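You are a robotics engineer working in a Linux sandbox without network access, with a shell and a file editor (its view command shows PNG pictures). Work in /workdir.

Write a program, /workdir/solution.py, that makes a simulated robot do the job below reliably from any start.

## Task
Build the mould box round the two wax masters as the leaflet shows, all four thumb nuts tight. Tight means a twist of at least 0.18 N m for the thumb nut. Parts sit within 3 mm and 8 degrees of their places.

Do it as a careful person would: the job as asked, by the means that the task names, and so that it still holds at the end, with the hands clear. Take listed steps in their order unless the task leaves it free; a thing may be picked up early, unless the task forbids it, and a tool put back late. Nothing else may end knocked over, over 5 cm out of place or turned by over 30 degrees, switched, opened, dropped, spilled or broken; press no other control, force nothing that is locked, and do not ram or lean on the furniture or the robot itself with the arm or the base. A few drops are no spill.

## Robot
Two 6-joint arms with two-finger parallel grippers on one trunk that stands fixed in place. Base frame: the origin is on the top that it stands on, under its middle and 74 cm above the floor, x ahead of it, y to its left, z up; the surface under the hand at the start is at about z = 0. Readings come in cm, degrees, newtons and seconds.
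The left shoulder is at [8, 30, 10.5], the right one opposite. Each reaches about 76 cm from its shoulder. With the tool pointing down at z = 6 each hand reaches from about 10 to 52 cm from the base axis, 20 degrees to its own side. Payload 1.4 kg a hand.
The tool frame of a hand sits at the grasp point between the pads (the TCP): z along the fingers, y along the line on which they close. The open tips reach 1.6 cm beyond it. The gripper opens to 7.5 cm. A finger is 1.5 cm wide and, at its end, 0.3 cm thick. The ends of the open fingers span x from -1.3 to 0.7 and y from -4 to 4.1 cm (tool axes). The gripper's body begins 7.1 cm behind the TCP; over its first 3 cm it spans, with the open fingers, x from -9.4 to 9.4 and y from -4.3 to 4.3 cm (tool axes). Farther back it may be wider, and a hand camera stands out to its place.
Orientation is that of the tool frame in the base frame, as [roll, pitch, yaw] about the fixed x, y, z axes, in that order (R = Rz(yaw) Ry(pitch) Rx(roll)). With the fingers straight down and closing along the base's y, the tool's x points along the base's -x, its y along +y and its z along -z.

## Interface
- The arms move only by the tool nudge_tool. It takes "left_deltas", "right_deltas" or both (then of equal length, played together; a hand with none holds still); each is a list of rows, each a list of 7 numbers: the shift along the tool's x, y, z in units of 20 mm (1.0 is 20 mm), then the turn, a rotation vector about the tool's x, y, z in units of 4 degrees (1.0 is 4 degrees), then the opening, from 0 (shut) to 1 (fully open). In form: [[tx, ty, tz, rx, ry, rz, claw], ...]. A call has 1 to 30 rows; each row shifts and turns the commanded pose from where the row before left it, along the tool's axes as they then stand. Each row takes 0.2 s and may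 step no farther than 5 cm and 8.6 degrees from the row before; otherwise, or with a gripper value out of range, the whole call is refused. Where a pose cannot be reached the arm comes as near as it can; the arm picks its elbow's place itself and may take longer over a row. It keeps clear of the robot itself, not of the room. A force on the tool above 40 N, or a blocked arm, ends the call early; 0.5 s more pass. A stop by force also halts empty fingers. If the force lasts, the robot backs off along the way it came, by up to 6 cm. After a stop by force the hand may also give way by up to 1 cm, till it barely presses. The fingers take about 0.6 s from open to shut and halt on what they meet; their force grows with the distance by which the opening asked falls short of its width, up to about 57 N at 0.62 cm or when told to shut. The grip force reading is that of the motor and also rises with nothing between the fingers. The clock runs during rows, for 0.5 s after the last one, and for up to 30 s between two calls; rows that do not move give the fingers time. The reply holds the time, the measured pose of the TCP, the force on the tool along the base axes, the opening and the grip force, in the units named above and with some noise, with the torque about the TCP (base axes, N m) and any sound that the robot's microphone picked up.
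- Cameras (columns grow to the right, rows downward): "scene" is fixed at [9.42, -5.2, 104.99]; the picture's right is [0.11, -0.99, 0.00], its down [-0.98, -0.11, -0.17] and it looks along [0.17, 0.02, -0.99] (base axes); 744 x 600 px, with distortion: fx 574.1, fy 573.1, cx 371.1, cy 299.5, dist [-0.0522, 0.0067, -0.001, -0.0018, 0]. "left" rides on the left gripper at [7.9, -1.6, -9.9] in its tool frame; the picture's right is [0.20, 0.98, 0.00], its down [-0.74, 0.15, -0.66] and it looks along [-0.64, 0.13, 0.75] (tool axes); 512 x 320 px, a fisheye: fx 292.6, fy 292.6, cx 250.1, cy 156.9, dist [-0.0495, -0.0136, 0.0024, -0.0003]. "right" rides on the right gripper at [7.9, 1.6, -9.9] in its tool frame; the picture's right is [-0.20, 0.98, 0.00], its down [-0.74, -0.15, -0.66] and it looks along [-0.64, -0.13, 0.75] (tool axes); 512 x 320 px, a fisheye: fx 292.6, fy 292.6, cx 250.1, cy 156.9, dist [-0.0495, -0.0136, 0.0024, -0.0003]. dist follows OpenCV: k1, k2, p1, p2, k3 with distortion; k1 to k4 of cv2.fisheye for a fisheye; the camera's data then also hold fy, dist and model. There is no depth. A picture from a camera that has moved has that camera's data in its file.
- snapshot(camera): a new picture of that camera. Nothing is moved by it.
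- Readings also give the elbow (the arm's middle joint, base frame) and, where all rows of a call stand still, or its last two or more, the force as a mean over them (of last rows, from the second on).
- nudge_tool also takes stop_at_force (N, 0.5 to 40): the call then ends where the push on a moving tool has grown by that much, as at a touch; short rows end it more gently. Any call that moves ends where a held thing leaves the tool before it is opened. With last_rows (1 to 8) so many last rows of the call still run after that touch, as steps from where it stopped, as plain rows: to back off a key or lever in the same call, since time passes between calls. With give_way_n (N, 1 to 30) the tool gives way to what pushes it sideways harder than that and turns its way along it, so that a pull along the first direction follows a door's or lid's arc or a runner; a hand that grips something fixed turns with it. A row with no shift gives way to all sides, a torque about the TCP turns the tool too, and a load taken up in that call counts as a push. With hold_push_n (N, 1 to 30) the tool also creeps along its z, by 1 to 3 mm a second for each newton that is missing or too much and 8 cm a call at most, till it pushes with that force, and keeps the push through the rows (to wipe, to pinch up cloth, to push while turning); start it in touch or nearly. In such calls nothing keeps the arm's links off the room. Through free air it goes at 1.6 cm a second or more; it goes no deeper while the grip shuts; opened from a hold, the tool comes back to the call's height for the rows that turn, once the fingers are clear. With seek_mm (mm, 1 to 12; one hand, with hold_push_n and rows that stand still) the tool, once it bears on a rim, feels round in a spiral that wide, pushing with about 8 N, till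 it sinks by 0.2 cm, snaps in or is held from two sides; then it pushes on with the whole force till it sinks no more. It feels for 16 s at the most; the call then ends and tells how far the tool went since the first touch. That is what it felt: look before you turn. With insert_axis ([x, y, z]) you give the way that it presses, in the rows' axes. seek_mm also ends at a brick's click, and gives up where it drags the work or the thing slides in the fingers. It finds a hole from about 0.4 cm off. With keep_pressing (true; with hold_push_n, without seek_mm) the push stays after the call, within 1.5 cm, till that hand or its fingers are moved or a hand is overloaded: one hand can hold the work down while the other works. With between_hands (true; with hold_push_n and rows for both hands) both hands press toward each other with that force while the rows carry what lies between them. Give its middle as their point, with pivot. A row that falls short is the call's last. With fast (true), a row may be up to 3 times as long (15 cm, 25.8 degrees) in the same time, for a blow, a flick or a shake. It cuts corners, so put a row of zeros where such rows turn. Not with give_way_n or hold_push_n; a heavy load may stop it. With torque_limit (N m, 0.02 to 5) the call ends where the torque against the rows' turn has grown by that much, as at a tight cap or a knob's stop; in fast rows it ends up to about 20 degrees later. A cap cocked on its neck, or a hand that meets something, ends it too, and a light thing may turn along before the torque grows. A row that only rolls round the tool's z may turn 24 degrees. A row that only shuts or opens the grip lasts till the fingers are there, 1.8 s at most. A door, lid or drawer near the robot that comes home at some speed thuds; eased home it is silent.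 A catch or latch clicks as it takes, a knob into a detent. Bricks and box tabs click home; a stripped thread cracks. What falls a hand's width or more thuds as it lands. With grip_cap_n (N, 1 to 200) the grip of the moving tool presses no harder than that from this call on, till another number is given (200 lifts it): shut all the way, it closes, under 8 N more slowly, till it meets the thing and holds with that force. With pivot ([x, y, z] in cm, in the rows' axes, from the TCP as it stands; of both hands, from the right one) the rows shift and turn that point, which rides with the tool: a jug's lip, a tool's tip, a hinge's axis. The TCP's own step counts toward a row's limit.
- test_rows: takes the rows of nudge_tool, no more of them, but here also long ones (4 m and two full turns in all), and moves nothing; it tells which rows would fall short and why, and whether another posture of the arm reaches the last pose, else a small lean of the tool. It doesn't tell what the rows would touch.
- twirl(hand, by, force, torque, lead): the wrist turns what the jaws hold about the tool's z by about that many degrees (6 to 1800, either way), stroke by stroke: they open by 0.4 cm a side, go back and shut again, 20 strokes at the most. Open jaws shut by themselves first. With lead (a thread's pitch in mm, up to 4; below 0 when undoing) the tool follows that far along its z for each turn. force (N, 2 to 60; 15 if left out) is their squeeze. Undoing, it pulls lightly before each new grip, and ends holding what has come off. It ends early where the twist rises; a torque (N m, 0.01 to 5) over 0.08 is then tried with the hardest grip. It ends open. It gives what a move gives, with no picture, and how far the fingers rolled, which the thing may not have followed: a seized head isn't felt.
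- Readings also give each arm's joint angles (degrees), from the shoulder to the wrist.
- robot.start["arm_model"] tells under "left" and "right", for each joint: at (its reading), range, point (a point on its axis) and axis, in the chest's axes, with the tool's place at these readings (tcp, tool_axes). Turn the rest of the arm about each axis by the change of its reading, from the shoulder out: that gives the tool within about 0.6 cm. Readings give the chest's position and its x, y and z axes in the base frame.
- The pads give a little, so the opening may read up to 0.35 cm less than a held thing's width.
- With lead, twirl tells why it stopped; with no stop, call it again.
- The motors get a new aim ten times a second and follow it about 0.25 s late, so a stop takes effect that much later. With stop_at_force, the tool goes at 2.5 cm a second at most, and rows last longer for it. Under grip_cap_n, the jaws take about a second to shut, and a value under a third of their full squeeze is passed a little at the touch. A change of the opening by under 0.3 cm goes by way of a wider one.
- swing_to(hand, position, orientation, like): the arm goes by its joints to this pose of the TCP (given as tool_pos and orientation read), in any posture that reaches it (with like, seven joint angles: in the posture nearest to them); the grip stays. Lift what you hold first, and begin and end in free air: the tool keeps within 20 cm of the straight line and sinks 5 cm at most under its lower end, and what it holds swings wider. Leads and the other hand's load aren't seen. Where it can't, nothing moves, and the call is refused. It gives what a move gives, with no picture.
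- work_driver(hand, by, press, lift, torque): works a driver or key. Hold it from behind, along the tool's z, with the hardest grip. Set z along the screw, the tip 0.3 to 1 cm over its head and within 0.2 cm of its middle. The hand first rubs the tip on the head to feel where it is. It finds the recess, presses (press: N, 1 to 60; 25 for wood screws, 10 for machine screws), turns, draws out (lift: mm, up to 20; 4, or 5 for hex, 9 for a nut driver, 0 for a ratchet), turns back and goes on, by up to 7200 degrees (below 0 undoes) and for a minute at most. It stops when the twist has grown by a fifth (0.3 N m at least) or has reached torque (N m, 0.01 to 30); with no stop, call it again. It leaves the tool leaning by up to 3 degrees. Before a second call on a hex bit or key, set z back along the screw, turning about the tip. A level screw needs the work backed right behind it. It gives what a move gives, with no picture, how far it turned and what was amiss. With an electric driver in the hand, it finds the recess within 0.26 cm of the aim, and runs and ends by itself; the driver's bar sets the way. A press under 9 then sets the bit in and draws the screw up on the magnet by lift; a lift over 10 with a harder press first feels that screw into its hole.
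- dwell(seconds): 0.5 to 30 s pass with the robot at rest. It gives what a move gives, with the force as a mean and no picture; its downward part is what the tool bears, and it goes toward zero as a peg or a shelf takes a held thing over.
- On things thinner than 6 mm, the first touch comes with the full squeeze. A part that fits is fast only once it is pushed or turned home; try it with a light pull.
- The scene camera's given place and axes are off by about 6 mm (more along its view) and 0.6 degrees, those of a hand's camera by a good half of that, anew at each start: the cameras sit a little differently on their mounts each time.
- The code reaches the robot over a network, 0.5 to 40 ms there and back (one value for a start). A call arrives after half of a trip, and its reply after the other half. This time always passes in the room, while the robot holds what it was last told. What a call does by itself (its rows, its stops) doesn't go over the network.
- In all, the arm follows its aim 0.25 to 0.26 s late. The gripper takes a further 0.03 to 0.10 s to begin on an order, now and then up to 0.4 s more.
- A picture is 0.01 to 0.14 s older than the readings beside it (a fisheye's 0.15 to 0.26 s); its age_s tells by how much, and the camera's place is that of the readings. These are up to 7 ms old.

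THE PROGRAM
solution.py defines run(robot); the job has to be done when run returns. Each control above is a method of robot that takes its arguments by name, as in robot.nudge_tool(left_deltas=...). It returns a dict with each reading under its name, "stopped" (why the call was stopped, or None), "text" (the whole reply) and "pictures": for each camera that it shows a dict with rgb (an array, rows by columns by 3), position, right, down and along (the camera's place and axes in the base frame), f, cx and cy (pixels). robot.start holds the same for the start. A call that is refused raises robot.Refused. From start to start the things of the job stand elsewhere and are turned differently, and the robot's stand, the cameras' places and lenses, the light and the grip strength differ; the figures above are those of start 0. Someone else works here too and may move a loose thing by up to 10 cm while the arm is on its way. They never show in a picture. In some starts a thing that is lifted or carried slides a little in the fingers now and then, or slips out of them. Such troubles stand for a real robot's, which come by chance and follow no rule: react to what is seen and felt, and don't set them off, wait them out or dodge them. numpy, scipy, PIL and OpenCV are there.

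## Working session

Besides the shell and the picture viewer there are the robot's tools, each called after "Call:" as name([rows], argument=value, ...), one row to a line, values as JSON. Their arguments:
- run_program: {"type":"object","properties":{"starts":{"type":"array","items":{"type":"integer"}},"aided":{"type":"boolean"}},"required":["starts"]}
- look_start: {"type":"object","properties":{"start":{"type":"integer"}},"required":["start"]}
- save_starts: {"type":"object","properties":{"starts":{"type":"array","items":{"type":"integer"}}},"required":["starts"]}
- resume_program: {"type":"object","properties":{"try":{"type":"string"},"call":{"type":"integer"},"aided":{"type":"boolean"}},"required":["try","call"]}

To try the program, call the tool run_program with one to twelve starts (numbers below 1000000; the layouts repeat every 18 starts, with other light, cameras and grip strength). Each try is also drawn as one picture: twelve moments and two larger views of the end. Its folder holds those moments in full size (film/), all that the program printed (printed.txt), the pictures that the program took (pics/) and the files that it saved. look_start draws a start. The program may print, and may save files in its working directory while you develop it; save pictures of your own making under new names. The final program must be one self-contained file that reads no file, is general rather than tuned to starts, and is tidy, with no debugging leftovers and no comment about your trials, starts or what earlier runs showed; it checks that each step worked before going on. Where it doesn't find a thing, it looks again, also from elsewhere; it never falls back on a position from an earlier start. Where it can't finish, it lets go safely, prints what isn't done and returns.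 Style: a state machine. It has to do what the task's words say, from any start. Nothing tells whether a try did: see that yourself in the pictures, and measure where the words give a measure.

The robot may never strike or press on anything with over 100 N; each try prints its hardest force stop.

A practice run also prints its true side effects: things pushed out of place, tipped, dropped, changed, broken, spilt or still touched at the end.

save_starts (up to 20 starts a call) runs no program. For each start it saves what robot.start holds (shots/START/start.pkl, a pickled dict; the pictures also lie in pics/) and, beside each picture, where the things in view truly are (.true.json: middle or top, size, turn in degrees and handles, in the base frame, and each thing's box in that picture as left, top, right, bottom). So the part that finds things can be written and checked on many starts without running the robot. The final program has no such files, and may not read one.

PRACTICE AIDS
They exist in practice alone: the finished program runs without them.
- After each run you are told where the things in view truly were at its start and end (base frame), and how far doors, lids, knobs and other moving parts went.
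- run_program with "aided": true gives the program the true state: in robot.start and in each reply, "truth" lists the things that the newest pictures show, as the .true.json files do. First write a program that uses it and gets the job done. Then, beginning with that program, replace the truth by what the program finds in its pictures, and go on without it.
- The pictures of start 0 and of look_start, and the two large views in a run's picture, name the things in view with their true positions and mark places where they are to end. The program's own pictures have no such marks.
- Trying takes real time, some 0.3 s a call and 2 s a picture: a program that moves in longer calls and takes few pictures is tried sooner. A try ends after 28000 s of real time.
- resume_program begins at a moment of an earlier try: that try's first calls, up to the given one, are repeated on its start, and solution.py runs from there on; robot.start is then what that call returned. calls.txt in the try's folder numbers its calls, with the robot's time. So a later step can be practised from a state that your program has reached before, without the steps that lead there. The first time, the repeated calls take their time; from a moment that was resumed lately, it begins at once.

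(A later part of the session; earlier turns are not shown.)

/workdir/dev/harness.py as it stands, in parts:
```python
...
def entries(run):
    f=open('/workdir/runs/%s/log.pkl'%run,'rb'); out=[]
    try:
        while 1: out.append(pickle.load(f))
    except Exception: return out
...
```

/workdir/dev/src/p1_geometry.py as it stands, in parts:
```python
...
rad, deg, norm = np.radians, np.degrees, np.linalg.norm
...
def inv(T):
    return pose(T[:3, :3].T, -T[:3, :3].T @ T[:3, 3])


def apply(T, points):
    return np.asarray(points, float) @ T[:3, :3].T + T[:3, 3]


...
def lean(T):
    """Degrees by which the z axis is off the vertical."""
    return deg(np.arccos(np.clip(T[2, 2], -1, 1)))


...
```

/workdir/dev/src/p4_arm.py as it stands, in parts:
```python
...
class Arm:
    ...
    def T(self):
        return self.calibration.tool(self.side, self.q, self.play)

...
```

```bash
cd /workdir/dev; cat > sl.py <<'E'
import harness,sys,glob,os
from lib import *
np.set_printoptions(precision=2,suppress=True,linewidth=200)
H={'rose':1.3,'daisy':1.1,'post':2.25,'long wall':2.2,'short wall':2.2,'frame':0.4,'nut':0.8}
N={'rose':'rose','daisy':'daisy','post':'post','long wall':'long','short wall':'short','frame':'frame','nut':'nut'}
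def carries(run):
    E=harness.entries(run); out=[]; cur=None
    for e,nx in zip(E,E[1:]):
        if e['call']=='snapshot': continue
        h=[k for k in ('left','right') if k+'_deltas' in e['args']]
        if not e.get('held') or not h: cur=None; continue
        h=h[0]; T=nx['before'][h] if 'before' in nx else nx['T'] if nx.get('h')==h else None
        if T is None: continue
        k,hT=e['held']; est=apply(T@hT,np.array([0,0,H[k]]))
        tr=[t for t in e['r'].get('truth',[]) if N[k] in t['name'] and 'rest' not in t['name']]
        if not tr: continue
        t=min(tr,key=lambda t:norm(t['centre']-est))
        if cur is None: cur=[]; out.append((k,cur))
        cur.append(dict(n=e['n'],state=e['state'],tool=apply(inv(T),np.array(t['centre'])),err=t['centre']-est,tilt=t['tilt'],lean=lean(T@hT),gap=e['r'][h+'_finger_gap'],f=e['r'][h+'_ft_force'],T=T,hT=hT,t=t,plate=e['plate']))
    return out
if __name__=='__main__':
  for run in sorted(glob.glob('/workdir/runs/'+sys.argv[1]+'*')):
    run=os.path.basename(run)
    for k,c in carries(run):
        for a,b in zip(c,c[1:]):
            if b['state']=='release': continue
            if norm(b['tool']-a['tool'])>0.4 or abs((b['tilt']-b['lean'])-(a['tilt']-a['lean']))>5: print(run,k,b['n'],b['state'],'d',b['tool']-a['tool'],'tilt',b['tilt'],'lean %.0f'%b['lean'],b['gap'],b['f'])
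        if norm(c[0]['err'][2])>0.5: print(run,k,c[0]['n'],'first',c[0]['err'],c[0]['tilt'],'lean %.0f'%c[0]['lean'])
E
python3 sl.py 024
```

```text
024_start1 daisy 83 carry d [ 0.37  0.03 -0.16] tilt 1 lean 0 3.64 [-0.3, 0.0, 0.0]
024_start1 rose 109 carry d [ 0.12  0.5  -0.02] tilt 0 lean 0 3.53 [0.0, 0.0, -0.2]
024_start1 post 219 carry d [-0.44  0.2   0.12] tilt 0 lean 1 2.13 [0.2, -0.2, -0.8]
024_start1 post 217 first [ 0.09 -0.9  -0.51] 1 lean 1
024_start1 long wall 244 carry d [0.32 4.15 6.31] tilt 0 lean 0 0.32 [1.2, -0.6, 0.4]
024_start1 long wall 245 carry d [ 0.91 -3.52 -6.64] tilt 1 lean 0 0.32 [0.3, -0.4, -0.6]
024_start1 long wall 273 carry d [ 29.85 -11.05   0.45] tilt 0 lean 0 0.32 [1.5, 0.1, -0.4]
024_start1 long wall 274 carry d [-28.69  11.61  -0.76] tilt 1 lean 0 0.32 [-0.2, 0.4, 0.9]
024_start1 long wall 286 tilt_in d [0.28 0.14 0.01] tilt 19 lean 2 0.32 [-2.4, 1.3, 24.0]
024_start1 short wall 401 carry d [ 0.81  0.01 -0.25] tilt 0 lean 0 0.32 [-0.8, -0.3, -0.3]
024_start1 short wall 426 carry d [ 0.49 -0.06 -0.15] tilt 1 lean 0 0.32 [0.7, 0.5, 1.2]
024_start10 daisy 108 carry d [ 0.2   0.45 -0.11] tilt 1 lean 0 3.67 [-0.2, -0.3, 1.0]
024_start10 post 196 carry d [-0.3  -0.37 -0.02] tilt 0 lean 0 2.15 [-0.5, 0.7, -1.2]
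024_start10 post 221 carry d [-0.55 -0.   -0.06] tilt 1 lean 0 2.15 [-0.8, -0.2, 0.2]
024_start10 long wall 250 carry d [0.57 4.11 6.24] tilt 0 lean 1 0.33 [1.4, 1.3, 1.7]
024_start10 long wall 251 carry d [-1.18 -4.4  -6.31] tilt 0 lean 0 0.33 [0.6, 1.1, 0.0]
024_start10 long wall 282 carry d [29.87 -9.61  0.3 ] tilt 0 lean 1 0.33 [1.1, 1.0, 1.0]
024_start10 long wall 283 carry d [-30.61   9.16  -0.26] tilt 0 lean 0 0.33 [-1.1, -0.9, -1.6]
024_start10 nut 406 carry d [-0.6  -0.28 -0.03] tilt 0 lean 0 2.39 [0.2, -0.2, -0.5]
024_start10 nut 420 slip_on d [ 0.03 -0.4   0.08] tilt 0 lean 1 2.38 [0.7, 0.5, 2.9]
024_start10 nut 493 carry d [-0.26 -0.58  0.03] tilt 1 lean 1 2.4 [0.6, 0.7, 0.0]
024_start10 nut 505 slip_on d [ 0.29  0.52 -0.16] tilt 0 lean 0 2.39 [-0.8, -1.9, -0.1]
024_start10 nut 578 carry d [-0.4  -0.18  0.04] tilt 0 lean 0 2.41 [0.3, 0.2, -0.7]
024_start10 nut 588 slip_on d [ 0.46 -0.43 -0.09] tilt 0 lean 1 2.41 [-1.9, 0.7, -0.2]
024_start10 nut 680 carry d [ 0.08 -0.53  0.04] tilt 1 lean 0 2.43 [-0.9, 1.3, -0.8]
024_start10 nut 710 slip_on d [0.19 0.36 0.04] tilt 0 lean 1 2.39 [-0.6, -0.7, 0.7]
024_start2 post 181 carry d [-0.19  0.32 -0.2 ] tilt 0 lean 0 2.15 [-0.3, 0.6, -0.7]
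024_start2 short wall 324 carry d [ 0.41  0.35 -0.01] tilt 0 lean 0 0.3 [0.9, 0.1, 0.8]
024_start3 post 215 carry d [ 0.28  0.48 -0.21] tilt 1 lean 0 2.15 [-0.4, 0.3, -0.9]
024_start3 short wall 296 carry d [-0.42  0.14  0.08] tilt 1 lean 0 0.3 [-0.2, -0.3, 0.0]
024_start3 short wall 328 carry d [-0.18 -0.44 -0.03] tilt 1 lean 1 0.3 [0.8, -0.9, -0.7]
024_start3 nut 385 carry d [ 0.6  -0.16 -0.07] tilt 1 lean 0 2.44 [-0.5, -0.8, -1.6]
024_start3 nut 394 slip_on d [-0.17  0.67  0.02] tilt 0 lean 0 2.41 [-1.5, 0.3, 0.9]
024_start3 nut 477 slip_on d [0.09 0.59 0.05] tilt 0 lean 0 2.41 [0.9, 0.9, 3.7]
024_start3 nut 549 carry d [ 0.35 -0.17 -0.11] tilt 1 lean 1 2.41 [0.5, 0.3, 0.7]
024_start3 nut 563 slip_on d [0.11 0.59 0.03] tilt 0 lean 0 2.38 [0.5, 0.0, -2.9]
024_start3 nut 649 slip_on d [ 0.12  0.66 -0.04] tilt 0 lean 1 2.41 [-1.2, 1.0, -0.3]
024_start4 post 181 carry d [ 0.74 -0.15 -0.27] tilt 1 lean 0 2.13 [0.7, 1.2, -1.3]
024_start4 post 211 first [-0.13  0.38 -0.53] 1 lean 1
024_start4 long wall 238 carry d [ 0.39 -4.09  6.46] tilt 0 lean 1 0.31 [1.2, 1.2, 1.5]
024_start4 long wall 239 carry d [-1.79  2.98 -6.29] tilt 0 lean 0 0.31 [-0.2, 0.2, 0.2]
024_start4 long wall 268 carry d [28.44 -5.03  0.75] tilt 0 lean 1 0.34 [1.4, 0.2, 0.3]
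024_start4 long wall 269 carry d [-29.91   3.97  -0.6 ] tilt 1 lean 0 0.34 [1.1, -0.3, 1.1]
024_start4 short wall 297 carry d [-1.06  0.09  0.13] tilt 0 lean 0 0.31 [0.3, -0.3, 0.0]
024_start4 short wall 328 carry d [-1.12  0.08  0.06] tilt 0 lean 0 0.34 [0.2, 0.2, -0.4]
024_start4 nut 400 slip_on d [0.12 1.28 0.02] tilt 0 lean 0 2.44 [0.3, 0.2, 2.7]
024_start4 nut 477 slip_on d [0.34 1.37 0.  ] tilt 0 lean 0 2.39 [0.2, 0.9, 1.9]
024_start4 nut 546 carry d [-0.74 -0.41  0.18] tilt 0 lean 0 2.44 [-0.5, 0.9, -1.2]
024_start4 nut 555 slip_on d [ 1.1  -0.41 -0.19] tilt 0 lean 1 2.44 [1.7, -0.9, 0.8]
024_start4 nut 626 carry d [ 0.37 -0.55 -0.25] tilt 0 lean 0 2.42 [-0.5, 0.1, -0.2]
024_start4 nut 650 slip_on d [ 0.27  1.31 -0.07] tilt 0 lean 1 2.42 [-1.5, -1.3, -0.4]
024_start5 rose 83 carry d [ 0.33  0.38 -0.33] tilt 1 lean 0 3.46 [-0.6, -0.3, 0.3]
024_start5 daisy 114 carry d [-0.94 -1.34 -0.11] tilt 0 lean 0 3.6 [-0.5, 0.2, 0.2]
024_start5 post 166 carry d [-0.46 -0.12  0.09] tilt 1 lean 0 2.13 [-0.9, -0.8, -1.9]
024_start5 post 193 carry d [-0.47  1.67 -0.03] tilt 0 lean 1 2.13 [0.0, -0.4, -1.9]
024_start5 post 233 carry d [ 0.87  0.4  -0.63] tilt 2 lean 1 2.13 [0.4, -0.2, -0.4]
024_start5 long wall 261 carry d [0.71 4.36 6.44] tilt 0 lean 0 0.32 [1.5, -0.3, 1.0]
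024_start5 long wall 262 carry d [ 1.04 -3.05 -6.99] tilt 3 lean 0 0.32 [1.2, 0.0, 0.0]
024_start5 long wall 264 tilt_in d [ 0.01 -0.07 -0.09] tilt 2 lean 5 0.32 [-0.3, 0.0, -0.7]
024_start5 long wall 295 tilt_in d [-0.18  0.   -0.09] tilt 2 lean 5 0.32 [1.2, 0.7, 0.6]
024_start5 short wall 320 carry d [ 0.99  0.26 -0.18] tilt 0 lean 0 0.32 [0.5, 1.5, 0.2]
024_start5 short wall 345 carry d [0.86 0.28 0.25] tilt 2 lean 0 0.32 [0.3, 0.2, 0.2]
024_start5 long wall 378 carry d [-0.18 -0.97 -0.03] tilt 1 lean 1 0.32 [1.2, -0.2, 0.3]
024_start5 frame 407 carry d [-0.43 -0.25  0.  ] tilt 0 lean 0 1.93 [0.2, 0.0, -0.4]
024_start5 nut 432 carry d [0.7  1.82 0.12] tilt 1 lean 0 2.42 [-0.2, -0.1, -0.7]
024_start5 nut 445 slip_on d [-0.83 -1.44  0.06] tilt 0 lean 0 2.42 [-0.1, -1.3, 0.3]
024_start5 nut 514 carry d [ 0.03  1.47 -0.  ] tilt 0 lean 0 2.42 [-0.9, 0.6, 0.6]
024_start5 nut 528 slip_on d [-1.52 -1.7   0.33] tilt 0 lean 0 2.38 [-0.5, 0.2, 0.1]
024_start5 nut 598 carry d [ 1.46  0.29 -0.26] tilt 0 lean 0 2.42 [0.5, -0.6, -0.7]
024_start5 nut 609 slip_on d [-1.12  1.38  0.22] tilt 0 lean 0 2.38 [-1.8, 3.3, -0.7]
024_start5 nut 676 carry d [ 1.35  0.44 -0.5 ] tilt 0 lean 0 2.42 [0.9, -0.5, 0.1]
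024_start5 nut 690 slip_on d [-1.32  1.61  0.46] tilt 0 lean 1 2.42 [-0.5, -0.2, 0.7]
024_start6 rose 83 carry d [-0.54 -0.02  0.1 ] tilt 1 lean 0 3.45 [-0.1, -0.8, 0.4]
024_start6 daisy 109 carry d [ 0.06  0.46 -0.05] tilt 0 lean 0 3.61 [-1.1, 0.5, -1.3]
024_start6 post 138 carry d [-0.38 -0.64 -0.01] tilt 1 lean 0 2.13 [1.8, -0.8, 1.3]
024_start6 post 162 carry d [ 0.71  0.54 -0.17] tilt 1 lean 1 2.16 [-0.9, 0.7, 0.4]
024_start6 post 190 carry d [-0.44 -0.98  0.  ] tilt 1 lean 1 2.16 [-1.4, 0.5, -0.8]
024_start6 post 218 carry d [-0.14  0.49  0.04] tilt 0 lean 0 2.13 [2.8, 1.7, 0.8]
024_start6 long wall 243 carry d [ 0.19 -3.99  6.09] tilt 0 lean 1 0.33 [0.8, 0.6, -0.4]
024_start6 long wall 244 carry d [ 0.02  1.8  -6.08] tilt 1 lean 0 0.33 [-0.3, 0.7, -0.7]
024_start6 long wall 278 carry d [17.87  6.69 -3.15] tilt 0 lean 1 0.33 [0.5, 0.3, -1.1]
024_start6 long wall 279 carry d [-17.56  -8.7    3.11] tilt 0 lean 0 0.33 [0.3, 0.9, -0.8]
024_start6 short wall 309 carry d [-0.62 -1.    0.17] tilt 1 lean 0 0.33 [-0.7, 0.8, 0.3]
024_start6 short wall 340 carry d [-0.5  -1.03  0.35] tilt 0 lean 0 0.33 [1.1, 0.9, 0.6]
024_start6 nut 397 carry d [ 1.42  1.03 -0.08] tilt 1 lean 0 2.44 [-0.4, 0.8, 0.0]
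024_start6 nut 406 slip_on d [-1.56  1.09 -0.04] tilt 0 lean 0 2.44 [-1.6, -1.8, 0.7]
024_start6 nut 410 slip_on d [ 1.48 -1.16  0.06] tilt 0 lean 0 2.4 [1.3, 0.2, -2.5]
024_start6 nut 415 slip_on d [ 0.14 -0.01  0.42] tilt 0 lean 1 2.4 [0.8, -1.2, -12.3]
024_start6 nut 418 slip_on d [0.02 0.35 1.56] tilt 0 lean 2 0.86 [-1.2, -2.0, -1.9]
024_start6 nut 419 slip_on d [ 0.07 -0.13 -0.41] tilt 0 lean 1 0.0 [0.5, -0.3, -0.9]
024_start6 nut 420 slip_on d [ 0.   -0.03 -0.57] tilt 0 lean 0 0.0 [-0.3, -0.1, 0.3]
024_start6 nut 542 carry d [ 0.81 -1.19  0.01] tilt 0 lean 0 2.44 [0.0, -1.1, 0.2]
024_start6 nut 554 slip_on d [1.05 1.42 0.06] tilt 0 lean 1 2.42 [-1.3, 0.1, 1.5]
024_start6 nut 620 carry d [ 0.23 -0.73 -0.26] tilt 0 lean 0 2.44 [1.5, 0.5, 0.4]
024_start6 nut 630 slip_on d [ 1.14  1.71 -0.14] tilt 0 lean 0 2.44 [1.2, 0.0, 1.1]
024_start6 nut 703 carry d [-0.   -0.44  0.06] tilt 1 lean 0 2.44 [0.1, 0.3, -0.7]
024_start6 nut 705 slip_on d [ 1.94 -0.04  3.77] tilt 0 lean 0 2.44 [1.5, 0.1, -1.6]
024_start6 nut 707 slip_on d [ 0.65 -0.12  0.73] tilt 0 lean 1 2.44 [-1.2, 3.9, -2.1]
024_start6 nut 715 slip_on d [-0.37  0.04 -0.7 ] tilt 0 lean 1 2.44 [-1.2, 3.3, -3.0]
024_start6 nut 716 slip_on d [ 2.02  0.99 -0.53] tilt 0 lean 0 2.42 [-1.0, -0.4, -0.3]
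024_start6 nut 717 slip_on d [0.55 0.07 1.23] tilt 0 lean 0 2.44 [-1.8, 0.2, -0.2]
024_start6 nut 718 slip_on d [ 0.42 -0.38  0.83] tilt 0 lean 1 2.44 [-0.8, 0.1, -1.7]
024_start6 nut 720 slip_on d [-1.83 -1.32  0.47] tilt 0 lean 1 2.44 [0.9, -0.2, -0.7]
024_start6 nut 722 slip_on d [-0.37  0.4  -0.77] tilt 0 lean 0 2.44 [1.0, -1.5, -0.2]
024_start6 nut 728 slip_on d [-0.27  0.02 -0.51] tilt 0 lean 1 2.44 [0.2, -0.2, 0.0]
024_start6 nut 729 slip_on d [ 1.52  1.49 -0.83] tilt 0 lean 1 2.44 [-0.7, 0.0, -1.2]
024_start6 nut 730 slip_on d [ 0.72 -0.11  1.43] tilt 0 lean 1 2.44 [-0.6, 0.9, -1.0]
024_start6 nut 731 slip_on d [ 0.3  -0.1   0.69] tilt 0 lean 1 2.44 [-1.6, 0.6, 0.0]
024_start6 nut 732 slip_on d [-1.89 -0.9   0.66] tilt 0 lean 1 2.44 [-0.2, -0.9, -0.5]
024_start6 nut 735 carry d [-3.12  0.48 -5.37] tilt 7 lean 0 2.44 [-1.6, 0.1, -0.7]
024_start6 nut 739 set_down d [-0.31  0.84  4.44] tilt 180 lean 1 3.43 [0.8, 0.2, 0.0]
024_start6 nut 857 carry d [-0.02 -0.48 -0.04] tilt 175 lean 1 2.44 [0.0, 1.5, -0.9]
024_start6 nut 867 slip_on d [ 0.08  0.04 -0.17] tilt 180 lean 1 2.42 [-2.1, 0.2, 6.8]
024_start6 nut 870 slip_on d [ 1.03 -0.07  0.74] tilt 0 lean 1 2.4 [-1.7, -1.5, 12.3]
024_start6 nut 872 slip_on d [-1.14  0.16 -0.97] tilt 179 lean 0 2.4 [-1.0, 0.3, -0.7]
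024_start6 nut 874 slip_on d [ 1.15 -0.17  1.23] tilt 0 lean 0 2.4 [0.2, 0.2, -0.6]
024_start6 nut 894 slip_on d [ 0.44 -0.11 -0.01] tilt 0 lean 0 2.4 [-0.3, 1.0, 0.0]
024_start6 nut 896 slip_on d [0.28 0.07 0.49] tilt 0 lean 1 2.4 [-1.2, 1.0, 0.9]
024_start6 nut 904 slip_on d [-0.09  0.13 -0.38] tilt 0 lean 0 2.4 [-0.8, 0.1, 0.0]
024_start6 nut 906 slip_on d [ 1.52  0.86 -0.69] tilt 0 lean 0 2.4 [-0.4, 0.3, -0.9]
024_start6 nut 907 slip_on d [0.48 0.08 1.34] tilt 0 lean 0 2.4 [-0.5, 1.2, -0.2]
024_start6 nut 908 slip_on d [-2.26  0.13 -2.26] tilt 179 lean 1 2.4 [-1.3, 0.2, -0.9]
024_start6 nut 909 slip_on d [ 2.63 -0.13  3.27] tilt 0 lean 1 2.4 [-0.3, 3.2, -2.3]
024_start6 nut 910 slip_on d [-1.59 -1.28  0.4 ] tilt 0 lean 1 2.4 [0.9, 0.0, -0.4]
024_start6 nut 912 slip_on d [-0.6   0.27 -1.29] tilt 0 lean 1 2.4 [1.8, -0.5, -0.7]
024_start6 nut 914 slip_on d [0.24 0.11 0.38] tilt 0 lean 1 2.4 [1.2, -3.1, -0.5]
024_start6 nut 915 slip_on d [0.43 0.07 0.37] tilt 0 lean 0 2.4 [-0.2, 0.5, -0.6]
024_start6 nut 920 slip_on d [-0.18 -0.08 -0.36] tilt 0 lean 0 2.4 [-0.5, 0.1, 0.2]
024_start6 nut 923 slip_on d [-0.35 -0.04 -0.66] tilt 0 lean 0 2.4 [-1.7, 2.0, -1.2]
024_start6 nut 924 slip_on d [ 2.08  1.14 -0.67] tilt 0 lean 0 2.4 [2.0, -3.0, 0.9]
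024_start6 nut 925 slip_on d [0.5  0.02 1.58] tilt 0 lean 0 2.4 [-0.5, -0.2, -1.6]
024_start6 nut 926 slip_on d [-3.05 -0.11 -2.57] tilt 179 lean 0 2.4 [1.1, -2.2, 0.1]
024_start6 nut 927 slip_on d [3.48 0.05 3.75] tilt 0 lean 0 2.4 [-1.6, 1.3, -1.4]
024_start6 nut 928 slip_on d [-1.67 -1.21  0.66] tilt 0 lean 0 2.4 [-0.9, 0.6, -0.5]
024_start6 nut 930 slip_on d [-0.66 -0.35 -1.49] tilt 0 lean 1 2.4 [0.5, 0.1, -0.9]
024_start6 nut 932 slip_on d [ 0.25 -0.13  0.41] tilt 0 lean 1 2.4 [1.1, -2.6, -0.3]
024_start6 nut 933 slip_on d [0.27 0.07 0.78] tilt 0 lean 1 2.4 [0.1, 0.7, -0.9]
024_start6 nut 939 slip_on d [-0.35 -0.22 -0.79] tilt 0 lean 1 2.4 [-0.3, -0.9, 0.7]
024_start6 nut 941 slip_on d [-0.15  0.04 -0.46] tilt 0 lean 0 2.4 [-0.2, -0.5, 0.2]
024_start6 nut 942 slip_on d [ 1.68  1.13 -0.42] tilt 0 lean 1 2.4 [-1.5, 2.8, -1.9]
024_start6 nut 943 slip_on d [ 0.51 -0.04  1.46] tilt 0 lean 1 2.4 [-0.5, 0.7, -0.8]
024_start6 nut 944 slip_on d [0.33 0.19 0.81] tilt 0 lean 1 2.4 [-0.9, 0.9, -0.4]
024_start6 nut 946 slip_on d [-1.58 -1.2   0.79] tilt 0 lean 1 2.4 [-0.7, 0.2, -0.4]
024_start6 nut 948 slip_on d [-0.64 -0.04 -1.03] tilt 0 lean 1 2.4 [0.4, -0.3, -0.4]
024_start6 nut 950 slip_on d [0.21 0.24 0.9 ] tilt 0 lean 1 2.4 [-1.1, 1.5, -1.8]
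024_start6 nut 956 slip_on d [-0.05  0.23 -0.48] tilt 0 lean 0 2.4 [0.8, -3.5, 0.1]
024_start6 nut 957 slip_on d [-0.23 -0.12 -0.35] tilt 0 lean 1 2.4 [2.1, -3.8, 1.4]
024_start6 nut 958 slip_on d [-0.22 -0.01 -0.64] tilt 0 lean 1 2.4 [0.0, -0.6, -0.3]
024_start6 nut 959 slip_on d [ 1.63  1.3  -0.19] tilt 0 lean 0 2.4 [0.1, 0.7, -1.6]
024_start6 nut 960 slip_on d [ 0.47 -0.02  1.38] tilt 0 lean 0 2.4 [-0.7, 0.8, -0.7]
024_start6 nut 961 slip_on d [ 0.43 -0.13  1.03] tilt 0 lean 1 2.4 [-0.7, -0.7, -0.5]
024_start6 nut 963 slip_on d [-1.91 -1.35  0.05] tilt 0 lean 0 2.4 [1.9, -3.5, 1.1]
024_start6 nut 965 slip_on d [ 0.87  0.27 -0.26] tilt 0 lean 1 2.4 [0.1, 0.5, -1.0]
024_start6 nut 968 slip_on d [ 0.46 -0.02 -0.35] tilt 0 lean 0 2.4 [-0.2, -0.1, -1.1]
024_start6 nut 971 slip_on d [-0.38  0.01 -0.84] tilt 0 lean 1 2.4 [-0.1, -1.0, -0.5]
024_start6 nut 972 slip_on d [ 1.5   1.11 -0.4 ] tilt 0 lean 1 2.4 [-1.8, 2.2, -2.3]
024_start6 nut 973 slip_on d [ 0.67 -0.1   1.48] tilt 0 lean 1 2.4 [2.2, -2.9, 0.6]
024_start6 nut 974 slip_on d [ 0.16 -0.31  0.65] tilt 0 lean 1 2.4 [-1.9, 1.9, -1.3]
024_start6 nut 976 slip_on d [-1.78 -1.33  0.08] tilt 0 lean 1 2.4 [-0.4, 0.3, -0.6]
024_start6 nut 980 carry d [-4.2   1.72 -4.94] tilt 177 lean 0 2.4 [-2.0, 0.4, -0.5]
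024_start6 nut 984 set_down d [2.43 2.76 3.5 ] tilt 90 lean 0 3.41 [0.7, -0.7, -0.3]
024_start8 post 129 first [ 0.11 -0.1  -1.38] 0 lean 0
024_start8 long wall 250 tilt_in d [0.03 0.07 0.61] tilt 3 lean 0 0.33 [-0.3, -0.3, -0.8]
024_start8 long wall 252 tilt_in d [-0.12 -0.    0.01] tilt 2 lean 5 0.33 [1.0, 0.2, 0.4]
024_start8 long wall 261 tilt_in d [-0.08 -0.01  0.05] tilt 3 lean 0 0.33 [-1.5, -0.9, -1.1]
024_start8 short wall 278 carry d [-0.28 -0.33  0.08] tilt 1 lean 0 0.33 [-0.1, -0.3, 0.2]
024_start8 long wall 311 carry d [ 19.24 -16.89  -4.23] tilt 0 lean 16 0.33 [0.0, 0.4, 0.4]
024_start8 long wall 312 carry d [-18.84  16.91   4.  ] tilt 1 lean 0 0.33 [0.1, -0.1, 0.7]
024_start8 nut 486 slip_on d [-0.15  0.36  0.1 ] tilt 0 lean 1 2.44 [1.5, -2.0, 1.4]
024_start8 nut 577 slip_on d [-0.13  0.46  0.15] tilt 0 lean 1 2.41 [-1.8, 4.0, -1.5]
024_start8 nut 657 slip_on d [-0.46 -0.22  0.34] tilt 0 lean 1 2.41 [-0.6, -0.9, 1.5]
```

```bash
cd /workdir/dev; cat > sl2.py <<'E'
from sl import *
def true_plate(run):
    for e in harness.entries(run)[::-1]:
        p=[t['centre'] for t in e['r'].get('truth',[]) if 'post' in t['name']]
        if len(p)==4 and all(abs(x[2]-3.85)<0.2 for x in p): return np.r_[np.mean(p,axis=0)[:2],0]
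if __name__=='__main__':
  from collections import defaultdict
  S=defaultdict(list)
  for run in sorted(glob.glob('/workdir/runs/'+sys.argv[1]+'*')):
    run=os.path.basename(run); P=true_plate(run)
    if P is None: continue
    for k,c in carries(run):
        c=[x for x in c if x['state'] in('tilt_in','slip_on')][1:4]
        if not c: continue
        es=[]
        for x in c:
            est=inv(x['plate'])@x['T']@x['hT']; d=np.array(x['t']['centre'])-P-apply(est,np.array([0,0,H[k]]))
            Rt=(inv(x['plate'])@x['T'])[:3,:3]; ax=Rt[:,0]*[1,1,0]; ax/=norm(ax)
            es.append([d@ax,d@np.cross(Z,ax),d[2],x['t']['tilt']-x['lean']])
        m=np.mean(es,axis=0); S[k].append(m)
        if norm(m[:2])>0.2 or abs(m[2])>0.3: print(run,k,c[0]['n'],m)
  for k,v in S.items(): print(k,len(v),'mean',np.mean(v,axis=0),'sd',np.std(v,axis=0))
E
python3 sl2.py 024
```

```text
024_start1 daisy 87 [ 0.27 -0.02  0.13  0.58]
024_start1 long wall 277 [ 0.29 -0.02  0.3   0.55]
024_start1 short wall 404 [ 0.19 -0.08  0.21  0.55]
024_start2 daisy 80 [ 0.21  0.03  0.11 -0.25]
024_start2 post 137 [ 0.25 -0.02  0.12  0.84]
024_start3 daisy 114 [0.21 0.03 0.15 0.59]
024_start3 short wall 299 [ 0.21  0.    0.13 -0.47]
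024_start3 nut 643 [-0.2  -0.04 -0.13  1.7 ]
024_start4 short wall 300 [-0.2   0.07  0.02  0.59]
024_start4 nut 630 [-0.26  0.04 -0.16  0.58]
024_start5 short wall 348 [-0.24  0.02 -0.15  1.77]
024_start6 nut 707 [ 0.03  0.03 -1.17 -0.65]
024_start6 nut 861 [ -0.86  -0.06  -0.08 172.59]
024_start8 daisy 112 [0.15 0.01 0.3  0.82]
daisy 8 mean [0.17 0.01 0.17 0.38] sd [0.06 0.04 0.06 0.34]
rose 8 mean [0.03 0.01 0.   0.41] sd [0.03 0.05 0.03 0.43]
post 32 mean [ 0.05  0.01 -0.05  0.21] sd [0.08 0.04 0.08 0.47]
long wall 16 mean [ 0.07  0.    0.05 -0.12] sd [0.1  0.04 0.15 0.84]
short wall 16 mean [ 0.01  0.02 -0.    0.35] sd [0.14 0.04 0.11 0.58]
frame 7 mean [ 0.04 -0.03  0.03 -0.07] sd [0.04 0.03 0.03 0.12]
nut 29 mean [-0.1  -0.01 -0.17  6.13] sd [ 0.16  0.03  0.2  31.46]
```

```bash
cd /workdir/dev; cat > sl3.py <<'E'
from sl2 import *
for run in sorted(glob.glob('/workdir/runs/'+sys.argv[1]+'*')):
    run=os.path.basename(run); P=true_plate(run); E={e['n']:e for e in harness.entries(run)}
    for k,c in carries(run):
        a=c[0]; g=E[a['n']-1]; h=[s for s in ('left','right') if s+'_deltas' in g['args']]
        if not h: continue
        T0=E[a['n']]['before'][h[0]]; est=apply(T0@a['hT'],np.array([0,0,H[k]]))
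        tr=[t for t in g['r'].get('truth',[]) if N[k] in t['name'] and 'rest' not in t['name']]
        if not tr: continue
        t=min(tr,key=lambda t:norm(t['centre']-est))
        d1=(a['t']['centre']-np.array(t['centre']))-(apply(a['T']@a['hT'],np.array([0,0,H[k]]))-est)
        near_=[x for x in c if x['state'] in('tilt_in','slip_on')][:1]
        d2=np.zeros(3)
        if near_ and P is not None:
            x=near_[0]; d2=np.array(x['t']['centre'])-P-apply(inv(x['plate'])@x['T']@a['hT'],np.array([0,0,H[k]]))
        if abs(d1[2])>0.25 or norm(d2)>0.45: print(run,k,a['n'],'lift',d1,'at plate vs gripped',d2,'tilt %d'%(180-lean(T0)),'from',t['centre'][:2])
E
python3 sl3.py 024; awk '$1>=205 && $1<=236' /workdir/runs/024_start5/trace.txt | cut -c1-130
```

```text
024_start6 nut 701 lift [-0.01 -0.01 -0.02] at plate vs gripped [-0.41 -0.17 -4.26] tilt 19 from [52.7, 16.1]
024_start8 post 129 lift [ 0.23  0.07 -1.38] at plate vs gripped [ 0.08  0.05 -1.36] tilt 10 from [17.6, 8.2]
205    at [-0.02 -0.05  6.01] lean 0.1 [0.2, 0.0, -0.4] gap 2.13
206    at [-0.02 -0.03  5.53] lean 0.2 [1.2, -1.2, -0.6] gap 2.13
207    at [ 0.02 -0.01  0.  ] lean 0.7 [0.5, 0.2, 4.3] gap 2.13
207    at [ 0.02 -0.01  0.  ] lean 0.7 [0.5, 0.2, 4.3] gap 2.13
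207 == release 331
209 == inspect 335
210 sight 0.76 share 0.68 [0.06 0.   0.02]
210 PLACED post 0.97 share 0.74 [ 0.02 -0.02  0.04] lean 0.3
210 == choose 335
210 task post [60.71 26.31 -0.  ] left cost 3.0 tilt 38 [4.  6.  1.6] sweep 0 seat
210 == approach 335
213 locate 0.72 share 1.00 level 0.27 z 0.11 lean 0.1 [-0.07 -0.06  0.05]
213 == grip 342
217 locate 0.45 share 1.00 level 0.28 z 0.29 lean 0.1 [-0.05 -0.08  0.18]
217 TROUBLE the post is not between the fingers
217 == recover 346
219 == choose 348
219 task post [60.27 26.67  0.11] left cost 3.0 tilt 38 [4.  6.  1.6] sweep 0 seat
219 == approach 348
223 locate 0.86 share 1.00 level 0.30 z 0.19 lean 0.2 [ 0.06 -0.35  0.08]
223 == grip 355
227 locate 0.63 share 1.00 level 0.29 z 0.29 lean 0.2 [-0.07 -0.03  0.1 ]
230 gap 2.13 off [-0.08  0.06 -0.11]
230 == lift 364
232   in hand 0.68 share 0.64 [0.03 0.02 0.07] [-0.27  0.01  0.3 ] gap 2.13
232   in hand 0.68 share 0.64 [0.03 0.02 0.08] [-0.27  0.08  0.29] gap 2.13
232 == carry 366
234 sight 0.65 share 0.21 [0.04 0.05 0.01]
234   in hand 0.60 share 0.64 [ 0.03 -0.    0.07] [ 0.02 -0.06  0.09] gap 2.13
234   in hand 0.87 share 0.65 [0.07 0.   0.35] [-0.05 -2.51  0.02] gap 2.13
234 SLID
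234 == slip_on 370
236 sight 0.72 share 0.32 [ 0.03  0.02 -0.03]
236   in hand 0.82 share 0.65 [ 0.02  0.   -0.02] [-0.11  0.01  0.06] gap 2.13
236   in hand 0.82 share 0.65 [ 0.02  0.   -0.03] [-0.11 -0.01  0.04] gap 2.13
```

```bash
cd /workdir/dev; cat src/p3_models.py src/p6_find.py
```

```text
# ======================================================================================
# What the things look like. Each model gives the edges seen from an eye in its own frame.
# ======================================================================================

PLATE_TOP, STUD_TOP, PIN_TOP = 1.6, 8.13, 2.25
STUDS = [(x, y) for x in (4.0, -4.0) for y in (6.0, -6.0)]
PINS = [(0.0, 2.6), (0.0, -2.6)]
PLATE_BOXES = [block(14, 18, 0, PLATE_TOP)] + [block(0.8, 0.8, PLATE_TOP, 5.2, x, y) for x, y in STUDS]
PLATE_BOXES += [drum(0.55, 5.2, STUD_TOP, x, y) for x, y in STUDS]
FRAME_BARS = [block(14.4, 2, 0, 0.8, 0, y) for y in (4.2, -4.2)] + [block(2.4, 10.4, 0, 0.8, x, 0) for x in (6, -6)]


def finger_edges(gap):
    def model(eye):
        edges = []
        for side in (-1, 1):
            def at(x, thick, z):
                return x, side * (gap / 2 + thick), z
            edges += [line(at(0.475, 0.35, 1.18), at(0.475, 0.68, -0.72), side * Y, LIGHTER, 0.15),
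                      line(at(0.48, 0.93, -1.48), at(0.49, 1.835, -3.69), side * Y, LIGHTER, 0.17),
                      line(at(0.475, 0.06, 1.616), at(0.475, 0.22, 1.616), Z, LIGHTER, 0.03),
                      line(at(0.2, -0.026, 1.576), at(-0.6, -0.026, 1.461), -side * Y, LIGHTER, 0.15),
                      line(at(-1.2, -0.007, 1.0), at(-3.6, 0.115, -1.74), -side * Y, LIGHTER, 0.25)]
        return np.vstack(edges)
    return model


def finger_hulls(gap):
    """The corners of the convex pieces of both fingers and of the rail above them."""
    sections = [(1.62, -0.8, 0.31), (-0.97, -2.9, 0.73), (-4.6, -7.5, 2.25), (-5.8, -9.0, 2.35)]
    hulls = [[(x, side * (gap / 2 + y), z) for z, back, thick in pair for x in (0.5, back) for y in (0, thick)]
             for side in (-1, 1) for pair in zip(sections, sections[1:])]
    return hulls + [[(x, y, z) for x in (0.6, -9) for y in (-5, 0, 5) for z in (-4.9, -8)]]


def plate_edges(eye):
    edges = []
    for out, along, reach, half in ((X, Y, 7, 9), (-X, Y, 7, 9), (Y, X, 9, 7), (-Y, X, 9, 7)):
        a, b = reach * out - half * along, reach * out + half * along
        side_seen = eye @ out > reach + 0.1 * eye[2]
        if side_seen:
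            edges += [line(a + PLATE_TOP * Z, b + PLATE_TOP * Z, out, DARKER, 0.4), line(a + 0.37 * Z, b + 0.37 * Z, out, (0.5, 0.7, 0), 0.8)]
        elif eye @ out < reach + 0.02 * eye[2]:
            edges.append(line(a + PLATE_TOP * Z, b + PLATE_TOP * Z, out, GREENER, 0.4))
    edges = np.vstack(edges)
    return edges[unhidden(edges[:, :3], eye, PLATE_BOXES[1:])]


def stud_edges(eye, studs=STUDS):
    """The threaded ends of the studs."""
    edges = []
    for x, y in studs:
        top = ring(np.array([x, y, STUD_TOP]), 0.25, ANY, 14)
        edges += [flanks(x, y, 0.25, 7.0, STUD_TOP - 0.1, eye, ANY), top[~facing(top, eye)]]
    return np.vstack(edges)


def shank_edges(eye, studs=STUDS):
    """Where the studs' square shanks meet the plate."""
    edges = np.vstack([turned(line((0.35, -0.3, 0), (0.35, 0.3, 0), X, LIGHTER, 0.15), upright(x, y, PLATE_TOP, k * np.pi / 2))
                       for x, y in studs for k in range(4)])
    return edges[facing(edges, eye)]



def quartered(edges):
    return np.vstack([turned(edges, upright(0, 0, 0, k * np.pi / 2)) for k in range(4)])


def rim(radius, z, bulge=0.0, rise=0.0, turn=0.0):
    """Points round a body; five petals make them bulge and rise."""
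    angle = np.linspace(0, 2 * np.pi, round(radius * 32), endpoint=False)
    petal = np.abs(np.cos(2.5 * (angle - turn))) - 0.64
    out = radius + bulge * petal
    return np.c_[out * np.cos(angle), out * np.sin(angle), z + rise * petal]


def outline_of(rims, eye, change):
    """The parts of a body's rims that make its outline."""
    axes = np.linalg.svd(eye[None])[2]
    seen = [(points - eye) @ axes.T for points in rims]
    flat = [(c[:, 1] + 1j * c[:, 2]) / c[:, 0] for c in seen]
    edges = []
    for points, own in zip(rims, flat):
        free = np.ones(len(own), bool)
        for other in flat:
            if other is not own:
                a, b = own - other.mean(), other - other.mean()
                free &= np.abs(a) > np.interp(np.angle(a), np.angle(b), np.abs(b), period=2 * np.pi)
        along = np.roll(points, -1, axis=0) - np.roll(points, 1, axis=0)
        along /= norm(along, axis=1, keepdims=True)
        edges.append(edges_at(points, along, np.cross(along, Z), change)[free])
    return np.vstack(edges)


def hole(x, y, z, radius, change=DARKER, count=14):
    edges = ring(np.array([x, y, z]), radius, change, count)
    edges[:, 6:9] *= -1
    return edges


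def nut_edges(eye):
    rims = outline_of([rim(1.25, 0.55), rim(1.25, 1.6)], eye, COOLER)
    return np.vstack([rims, flanks(0, 0, 1.25, 0.7, 1.5, eye, COOLER, 0.4), hole(0, 0, 1.6, 0.3)])


def rose_edges(eye):
    return outline_of([rim(1.4, 0), rim(1.89, 1.86, 0.23, 0.81), rim(1.48, 2.37, 0.35, 0.23, 0.5)], eye, (0, 0.5, -0.3))


def daisy_edges(eye):
    return np.vstack([outline_of([rim(1.4, 0), rim(1.94, 1.39)], eye, COOLER), ring(2.08 * Z, 0.58, (0.5, 0.8, -0.3))])


def post_edges(eye):
    grey = (-0.6, 0.8, 0)
    top = [line((1.1, y, 4.5), (1.1, y + 0.6, 4.5), X, grey, 0.15) for y in (-1.04, 0.44)]
    top += [line((0.71, -0.24, 4.5), (0.71, 0.24, 4.5), X, grey, 0.16), line((0.47, -0.4, 4.5), (0.47, 0.4, 4.5), -X, DARKER, 0.2)]
    edges = [quartered(np.vstack(top))]
    for k in range(4):
        T = upright(0, 0, 0, k * np.pi / 2)
        x, y, _ = apply(inv(T), eye)
        if x > 1.1 + 0.25 * abs(y) + 0.15 * abs(eye[2] - 2):
            face = [line((1.1, s * 0.25, 0.3), (1.1, s * 0.25, 3.7), -s * Y, ANY, 0.5) for s in (-1, 1)]
            face += [line((1.1, s * 1.1, 0.3), (1.1, s * 1.1, 4.2), s * Y, ANY, 0.5) for s in (-1, 1) if s * y < 1.1]
            face += [line((1.1, s, 0), (1.1, s + 0.6, 0), -Z, ANY, 0.2) for s in (-1.0, 0.4)]
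            edges.append(turned(np.vstack(face), T))
    return np.vstack(edges)


def wall_edges(length, foot):
    """Foot: whether the lower edge is free. The top of a wall looks pale along its far side."""
    def model(eye):
        x, face, change = length / 2, np.copysign(1, eye[1]), (0, 0.3, -0.7)
        edges = [line((-x, face * y, 4.4), (x, face * y, 4.4), face * np.sign(y) * Y, change, 0.3) for y in (0.19, -0.14)]
        edges += [line((-x, face * 0.19, 0), (x, face * 0.19, 0), -Z, ANY, 0.4)] if foot and abs(eye[1]) > 1 else []
        for end in (-1, 1):
            if end * eye[0] > x + 0.5:
                edges += [line((end * x, s * 0.19, 0.6), (end * x, s * 0.19, 4.3), s * Y, change, 0.3) for s in (-1, 1)]
                edges += [line((end * x, -0.1, 0), (end * x, 0.1, 0), -Z, change, 0.02)] if foot else []
            else:
                edges.append(line((end * x, -0.1, 4.4), (end * x, 0.1, 4.4), end * X, change, 0.02))
                if abs(eye[1]) > 1:
                    edges.append(line((end * x, face * 0.19, 0.6), (end * x, face * 0.19, 4.3), end * X, change, 0.3))
        return np.vstack(edges)
    return model


def frame_edges(eye):
    edges = [hole(x, y, 0.8, 0.38) for x in (-6, 6) for y in (-4, 4)]
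    for out, along, reach, half in ((X, Y, 7.2, 5.2), (Y, X, 5.2, 7.2), (X, Y, -4.8, 3.2), (Y, X, -3.2, 4.8)):
        for o in (out, -out):
            a, b = reach * o - half * along, reach * o + half * along
            side_seen = eye @ o > reach
            edges.append(line(a + (0 if side_seen else 0.8) * Z, b + (0 if side_seen else 0.8) * Z, o, WARMER, 0.4))
    edges = np.vstack(edges)
    return edges[unhidden(edges[:, :3], eye, FRAME_BARS)]


# ======================================================================================
# Finding things on the table
# ======================================================================================

CELL = 0.5
CELLS = np.stack(np.meshgrid(np.arange(2, 68, CELL), np.arange(-56, 62, CELL), [0.0], indexing="ij"), -1)[:, :, 0]
# Kind, its tint, the height of the middle of its patch, and the least and most area of that patch.
PATCHES = [(ROSE, "red", 1.5, 5, 15), (DAISY, "yellow", 1.2, 7.5, 17), (NUT, "yellow", 0.9, 3, 8.5), (POST, "pale", 4.5, 0.9, 9)]


def tints(view):
    """Masks of the pixels by their colour beside that of the table."""
    uv = view.project(CELLS[8:-24:4, 16:-32:4])
    colours = sample(view.colour, uv)[view.shows(uv)]
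    colours = colours[np.abs(colours[:, 2] - np.median(colours[:, 2])) < 0.2] if len(colours) else np.zeros((1, 3))
    table = np.median(colours[colours[:, 1] >= np.percentile(colours[:, 1], 60)], axis=0)
    light, green, warm = np.moveaxis(cv2.GaussianBlur(view.colour - table.astype(np.float32), (0, 0), 0.8), -1, 0)
    grey = (green < -0.1) & (np.abs(warm) < 0.25)
    return {"table": (green > -0.1) & (np.abs(warm) < 0.22), "grey": grey, "pale": grey & (light > -0.25),
            "yellow": (green > 0.15) & (warm > 0.5), "red": (green < -0.4) & (warm > 0.2),
            "wood": (green < 0.15) & (green > -0.45) & (warm > 0.3), "blue": warm < -0.35}


def in_sight(view, points, hiders):
    """Which points the view shows, and not too flatly."""
    rays = points - view.T[:3, 3]
    shown = view.shows(view.project(points)) & (-rays[..., 2] > 0.4 * norm(rays, axis=-1))
    shown[shown] = unhidden(points[shown], view.T[:3, 3], hiders)
    return shown


def from_above(views, tint, z):
    """For each cell at the height z, the share of the views that show this tint there, and of those that show the table."""
    votes = np.zeros((3,) + CELLS.shape[:2])
    for view in views:
        uv, shown = view.project(CELLS + z * Z), in_sight(view, CELLS + z * Z, view.hiders)
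        votes += shown * np.array([sample(view.tints[name].astype(np.float32), uv) for name in (tint, "table")] + [shown])
    return votes[:2] / np.maximum(votes[2], 1)


def stencil(inner, outer, yaw):
    """Weights of cells: 1 within a rectangle, and -1 from there to a larger one."""
    reach = np.arange(-int(norm(outer) / 2 / CELL), int(norm(outer) / 2 / CELL) + 1) * CELL
    places = np.abs(np.stack(np.meshgrid(reach, reach, indexing="ij"), -1) @ rz(yaw)[:2, :2])
    inside = [np.clip((np.divide(size, 2) - places) / CELL + 0.5, 0, 1).prod(axis=-1) for size in (inner, outer)]
    return (2 * inside[0] - inside[1]).astype(np.float32)


def find_rectangle(views, tint, z, size, yaws, least, allowed=True):
    """The pose of a rectangle of this tint with the table round it, or None."""
    share, table = from_above(views, tint, z)
    evidence = np.clip(share - 2 * table, -1, 1).astype(np.float32)
    best = None
    for yaw in rad(yaws):
        weights = stencil(size, np.add(size, 3), yaw)
        score = cv2.filter2D(evidence, -1, weights / np.abs(weights).sum(), borderType=cv2.BORDER_CONSTANT) * allowed
        if score.max() > least:
            best, least = upright(*CELLS.reshape(-1, 3)[score.argmax()], yaw), score.max()
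    return best


def left_edge(views):
    """How far the table reaches on the left, where the room's wall stands."""
    grey, table = from_above(views, "grey", 0)
    return CELLS[0, np.argmax(np.cumsum((table - 2 * grey + 0.01)[20:].sum(axis=0) * (CELLS[0, :, 1] > 38))), 1]


def fit_upright(view, kind, T, shift, turn, search):
    """Fits a thing that stands at about T. A post or a rose is tried at several turns if turn is None."""
    turns = {POST: (0, 30, 60), ROSE: (0, 18, 36, 54)}.get(kind, (0,)) if turn is None else (0,)
    doubt = spread([shift, shift, 0.1], [0.3, 0.3, turn or 12])
    fits = [fit_edges(view, kind.edges, T @ pose(rz(rad(by))), doubt, search, (5, 3, 2, 2), view.hiders) for by in turns]
    return max(fits, key=lambda fit: fit.agreement)


def sighting(view, kind, fit):
    """A fit as a thing. It counts the more the nearer and the better it was seen."""
    return Thing(kind, upright(*fit.T[:3, 3], heading(fit.T)), fit.agreement * fit.share / norm(fit.T[:3, 3] - view.T[:3, 3]))


def small_things(view):
    """The masters, nuts and posts that stand on the table in this view."""
    found = []
    for kind, tint, z, least, most in PATCHES:
        mask = cv2.morphologyEx(view.tints[tint].astype(np.uint8) & view.open, cv2.MORPH_CLOSE, np.ones((5, 5)))
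        _, _, stats, centres = cv2.connectedComponentsWithStats(mask)
        places = view.on_level(centres[1:], z)
        distances = norm(places - view.T[:3, 3], axis=1)
        areas = stats[1:, cv2.CC_STAT_AREA] * (distances / view.focal[0]) ** 2
        for x, y, _ in places[(areas > least) & (areas < most) & (distances < 55) & in_sight(view, places, view.hiders)]:
            fit = fit_upright(view, kind, upright(x, y), 1.0, None, 9)
            if fit.agreement > 0.55 and fit.share > 0.6:
                found.append(sighting(view, kind, fit))
    return found


def is_gone(view, thing):
    """Whether the view shows plainly that a small thing is no longer there."""
    for kind, tint, z, *_ in PATCHES:
        if kind is thing.kind and norm(thing.place - view.T[:3, 3]) < 40:
            points = thing.place + [(x, y, z) for x, y in product(np.linspace(-1.8, 1.8, 10), repeat=2)]
            return in_sight(view, points, view.hiders).all() and sample(view.tints[tint].astype(np.float32), view.project(points)[None]).sum() < 2
    return False


def best_sighting(views, kind, T):
    """The best that the four nearest views of the place T show of such a thing there; its trust is 0 if that is poor."""
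    views = sorted((view for view in views if in_sight(view, T[None, :3, 3] + Z, view.hiders)[0]),
                   key=lambda view: norm(view.T[:3, 3] - T[:3, 3]))[:4]
    fits = [(view, fit_upright(view, kind, T, 0.4, 3, 9)) for view in views]
    return max((sighting(view, kind, fit) for view, fit in fits if fit.agreement > 0.45),
               key=lambda thing: thing.trust, default=Thing(kind, T))


def find_frame(views):
    """The frame, and its rest if it lies on that."""
    T = find_rectangle(views, "blue", 1.5, (14.4, 10.4), range(0, 180, 5), 0.3)
    if T is None:
        return []
    frame = max((best_sighting(views, FRAME, moved(T, z * Z)) for z in (1.2, 0)), key=lambda thing: thing.trust)
    rest = Thing(FRAME_REST, moved(frame.T, -frame.place[2] * Z))
    return [] if not frame.trust else [frame, rest] if frame.place[2] > 0.6 else [frame]


def find_walls(views):
    """The walls' rest and the walls that stand in its slots, the long ones at one end and the short at the other."""
    T = find_rectangle(views, "wood", 0.4, (13, 16.5), np.arange(0, 180, 2.5), 0.5)
    if T is None:
        return []
    slots = list(zip((LONG_WALL, LONG_WALL, SHORT_WALL, SHORT_WALL), (6.3, 2.1, -2.1, -6.3)))
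    walls = max(([best_sighting(views, kind, T @ upright(0, end * y, 0.8)) for kind, y in slots] for end in (1, -1)),
                key=lambda walls: sum(wall.trust for wall in walls))
    return [Thing(WALL_REST, T)] + [wall for wall in walls if wall.trust]


SPOTS = CELLS[6:-4:6, 6:-12:6].reshape(-1, 3) + 2 * Z


@cache
def lookouts(arm):
    """Poses of the open hand to look from: each with its joint angles, and with how well it shows each of the spots."""
    view, sign = arm.view(Shot(arm.side, arm.robot.start["pictures"][arm.side], arm.q, arm.play, FULL_GAP)), SIDES[arm.side]
    view.open = cv2.erode(view.open, np.ones((23, 23)))
    found = []
    for x, y, z, yaw, tilt, roll in product((20, 28, 36), (0, 9, 18, 27, 36), (15, 21), range(-120, 121, 30), (-30, -15, 0, 15), (-15, 0, 15)):
        T = tool_pose((x, sign * y, z), yaw, tilt, roll)
        q, margin = joints_for(arm.side, T)
        if margin > 12:
            view.T = T @ arm.mount
            distances = norm(SPOTS - view.T[:3, 3], axis=1)
            found.append((T, q, in_sight(view, SPOTS, arm_boxes(arm.side, q)[:2]) * np.clip((54 - distances) / 24, 0, 0.85)))
    return [np.array(column, np.float32) for column in zip(*found)]
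```

```bash
cd /workdir/runs; for k in daisy rose nut; do echo $k; for d in 024_start{1,2,3,4,8,10}; do awk -v k="task $k" 'index($0,k){f=1;c++} /== release/{f=0} f&&c==1&&/locate|in hand/{print}' $d/trace.txt | awk '/locate/{printf "z %s | ", $9} /in hand/{n++; if(n%2) {match($0,/\[[^]]*\]/); printf "%s ", substr($0,RSTART,RLENGTH)}} END{print ""}'; done; done
```

```text
daisy
z -0.16 | z -0.12 | [ 0.06 -0.02 -0.11] [ 0.02 -0.02 -0.05] [-0.05 -0.04  0.04] 
z -0.16 | z -0.11 | [-0.07 -0.03 -0.06] [-0.09 -0.03 -0.01] [-0.08 -0.04 -0.03] 
z -0.15 | z -0.07 | [ 0.02  0.03 -0.05] [ 0.01  0.04 -0.04] [-0.07  0.04  0.05] 
z -0.11 | z -0.09 | [ 0.09 -0.03  0.  ] [ 0.08 -0.03 -0.01] [ 0.07 -0.04  0.04] 
z -0.18 | z -0.21 | [-0.05 -0.06 -0.03] [-0.06 -0.06 -0.03] [-0.05 -0.06 -0.04] 
z -0.18 | z -0.16 | [-0.11 -0.04 -0.06] [-0.08 -0.04 -0.1 ] [-0.13 -0.05 -0.04] 
rose
z 0.04 | z 0.10 | [-0.03 -0.02 -0.05] [-0.03 -0.02 -0.06] [-0.01 -0.04 -0.09] 
z 0.06 | z 0.22 | [-0.2   0.   -0.09] [-0.19  0.   -0.1 ] [-0.19 -0.   -0.1 ] 
z 0.01 | z 0.05 | [ 0.06  0.03 -0.02] [ 0.05  0.02 -0.03] [ 0.06  0.03 -0.03] 
z 0.06 | z 0.10 | [-0.19  0.03 -0.12] [-0.18  0.03 -0.14] [-0.19  0.02 -0.13] 
z -0.01 | z 0.04 | [ 0.01 -0.01 -0.01] [-0.   -0.01  0.03] [-0.   -0.    0.02] 
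z -0.01 | z -0.04 | [-0.    0.03  0.02] [0.   0.03 0.02] [0.01 0.02 0.01] 
nut

z 0.14 | z 0.24 | [-0.18 -0.01 -0.2 ] [-0.17 -0.   -0.21] [-0.17  0.   -0.21] 
z 0.07 | z 0.18 | [-0.04 -0.02 -0.06] [-0.04 -0.02 -0.05] [-0.02 -0.02 -0.07] 
z 0.05 | z 0.20 | [ 0.05  0.01 -0.  ] [0.05 0.01 0.01] [ 0.07  0.01 -0.01] 
z 0.06 | z 0.08 | [-0.12 -0.01 -0.17] [-0.13 -0.01 -0.16] [-0.12 -0.01 -0.17] 
z 0.13 | z 0.19 | [ 0.21  0.01 -0.07] [ 0.21 -0.   -0.07] [ 0.21 -0.   -0.07] 
```

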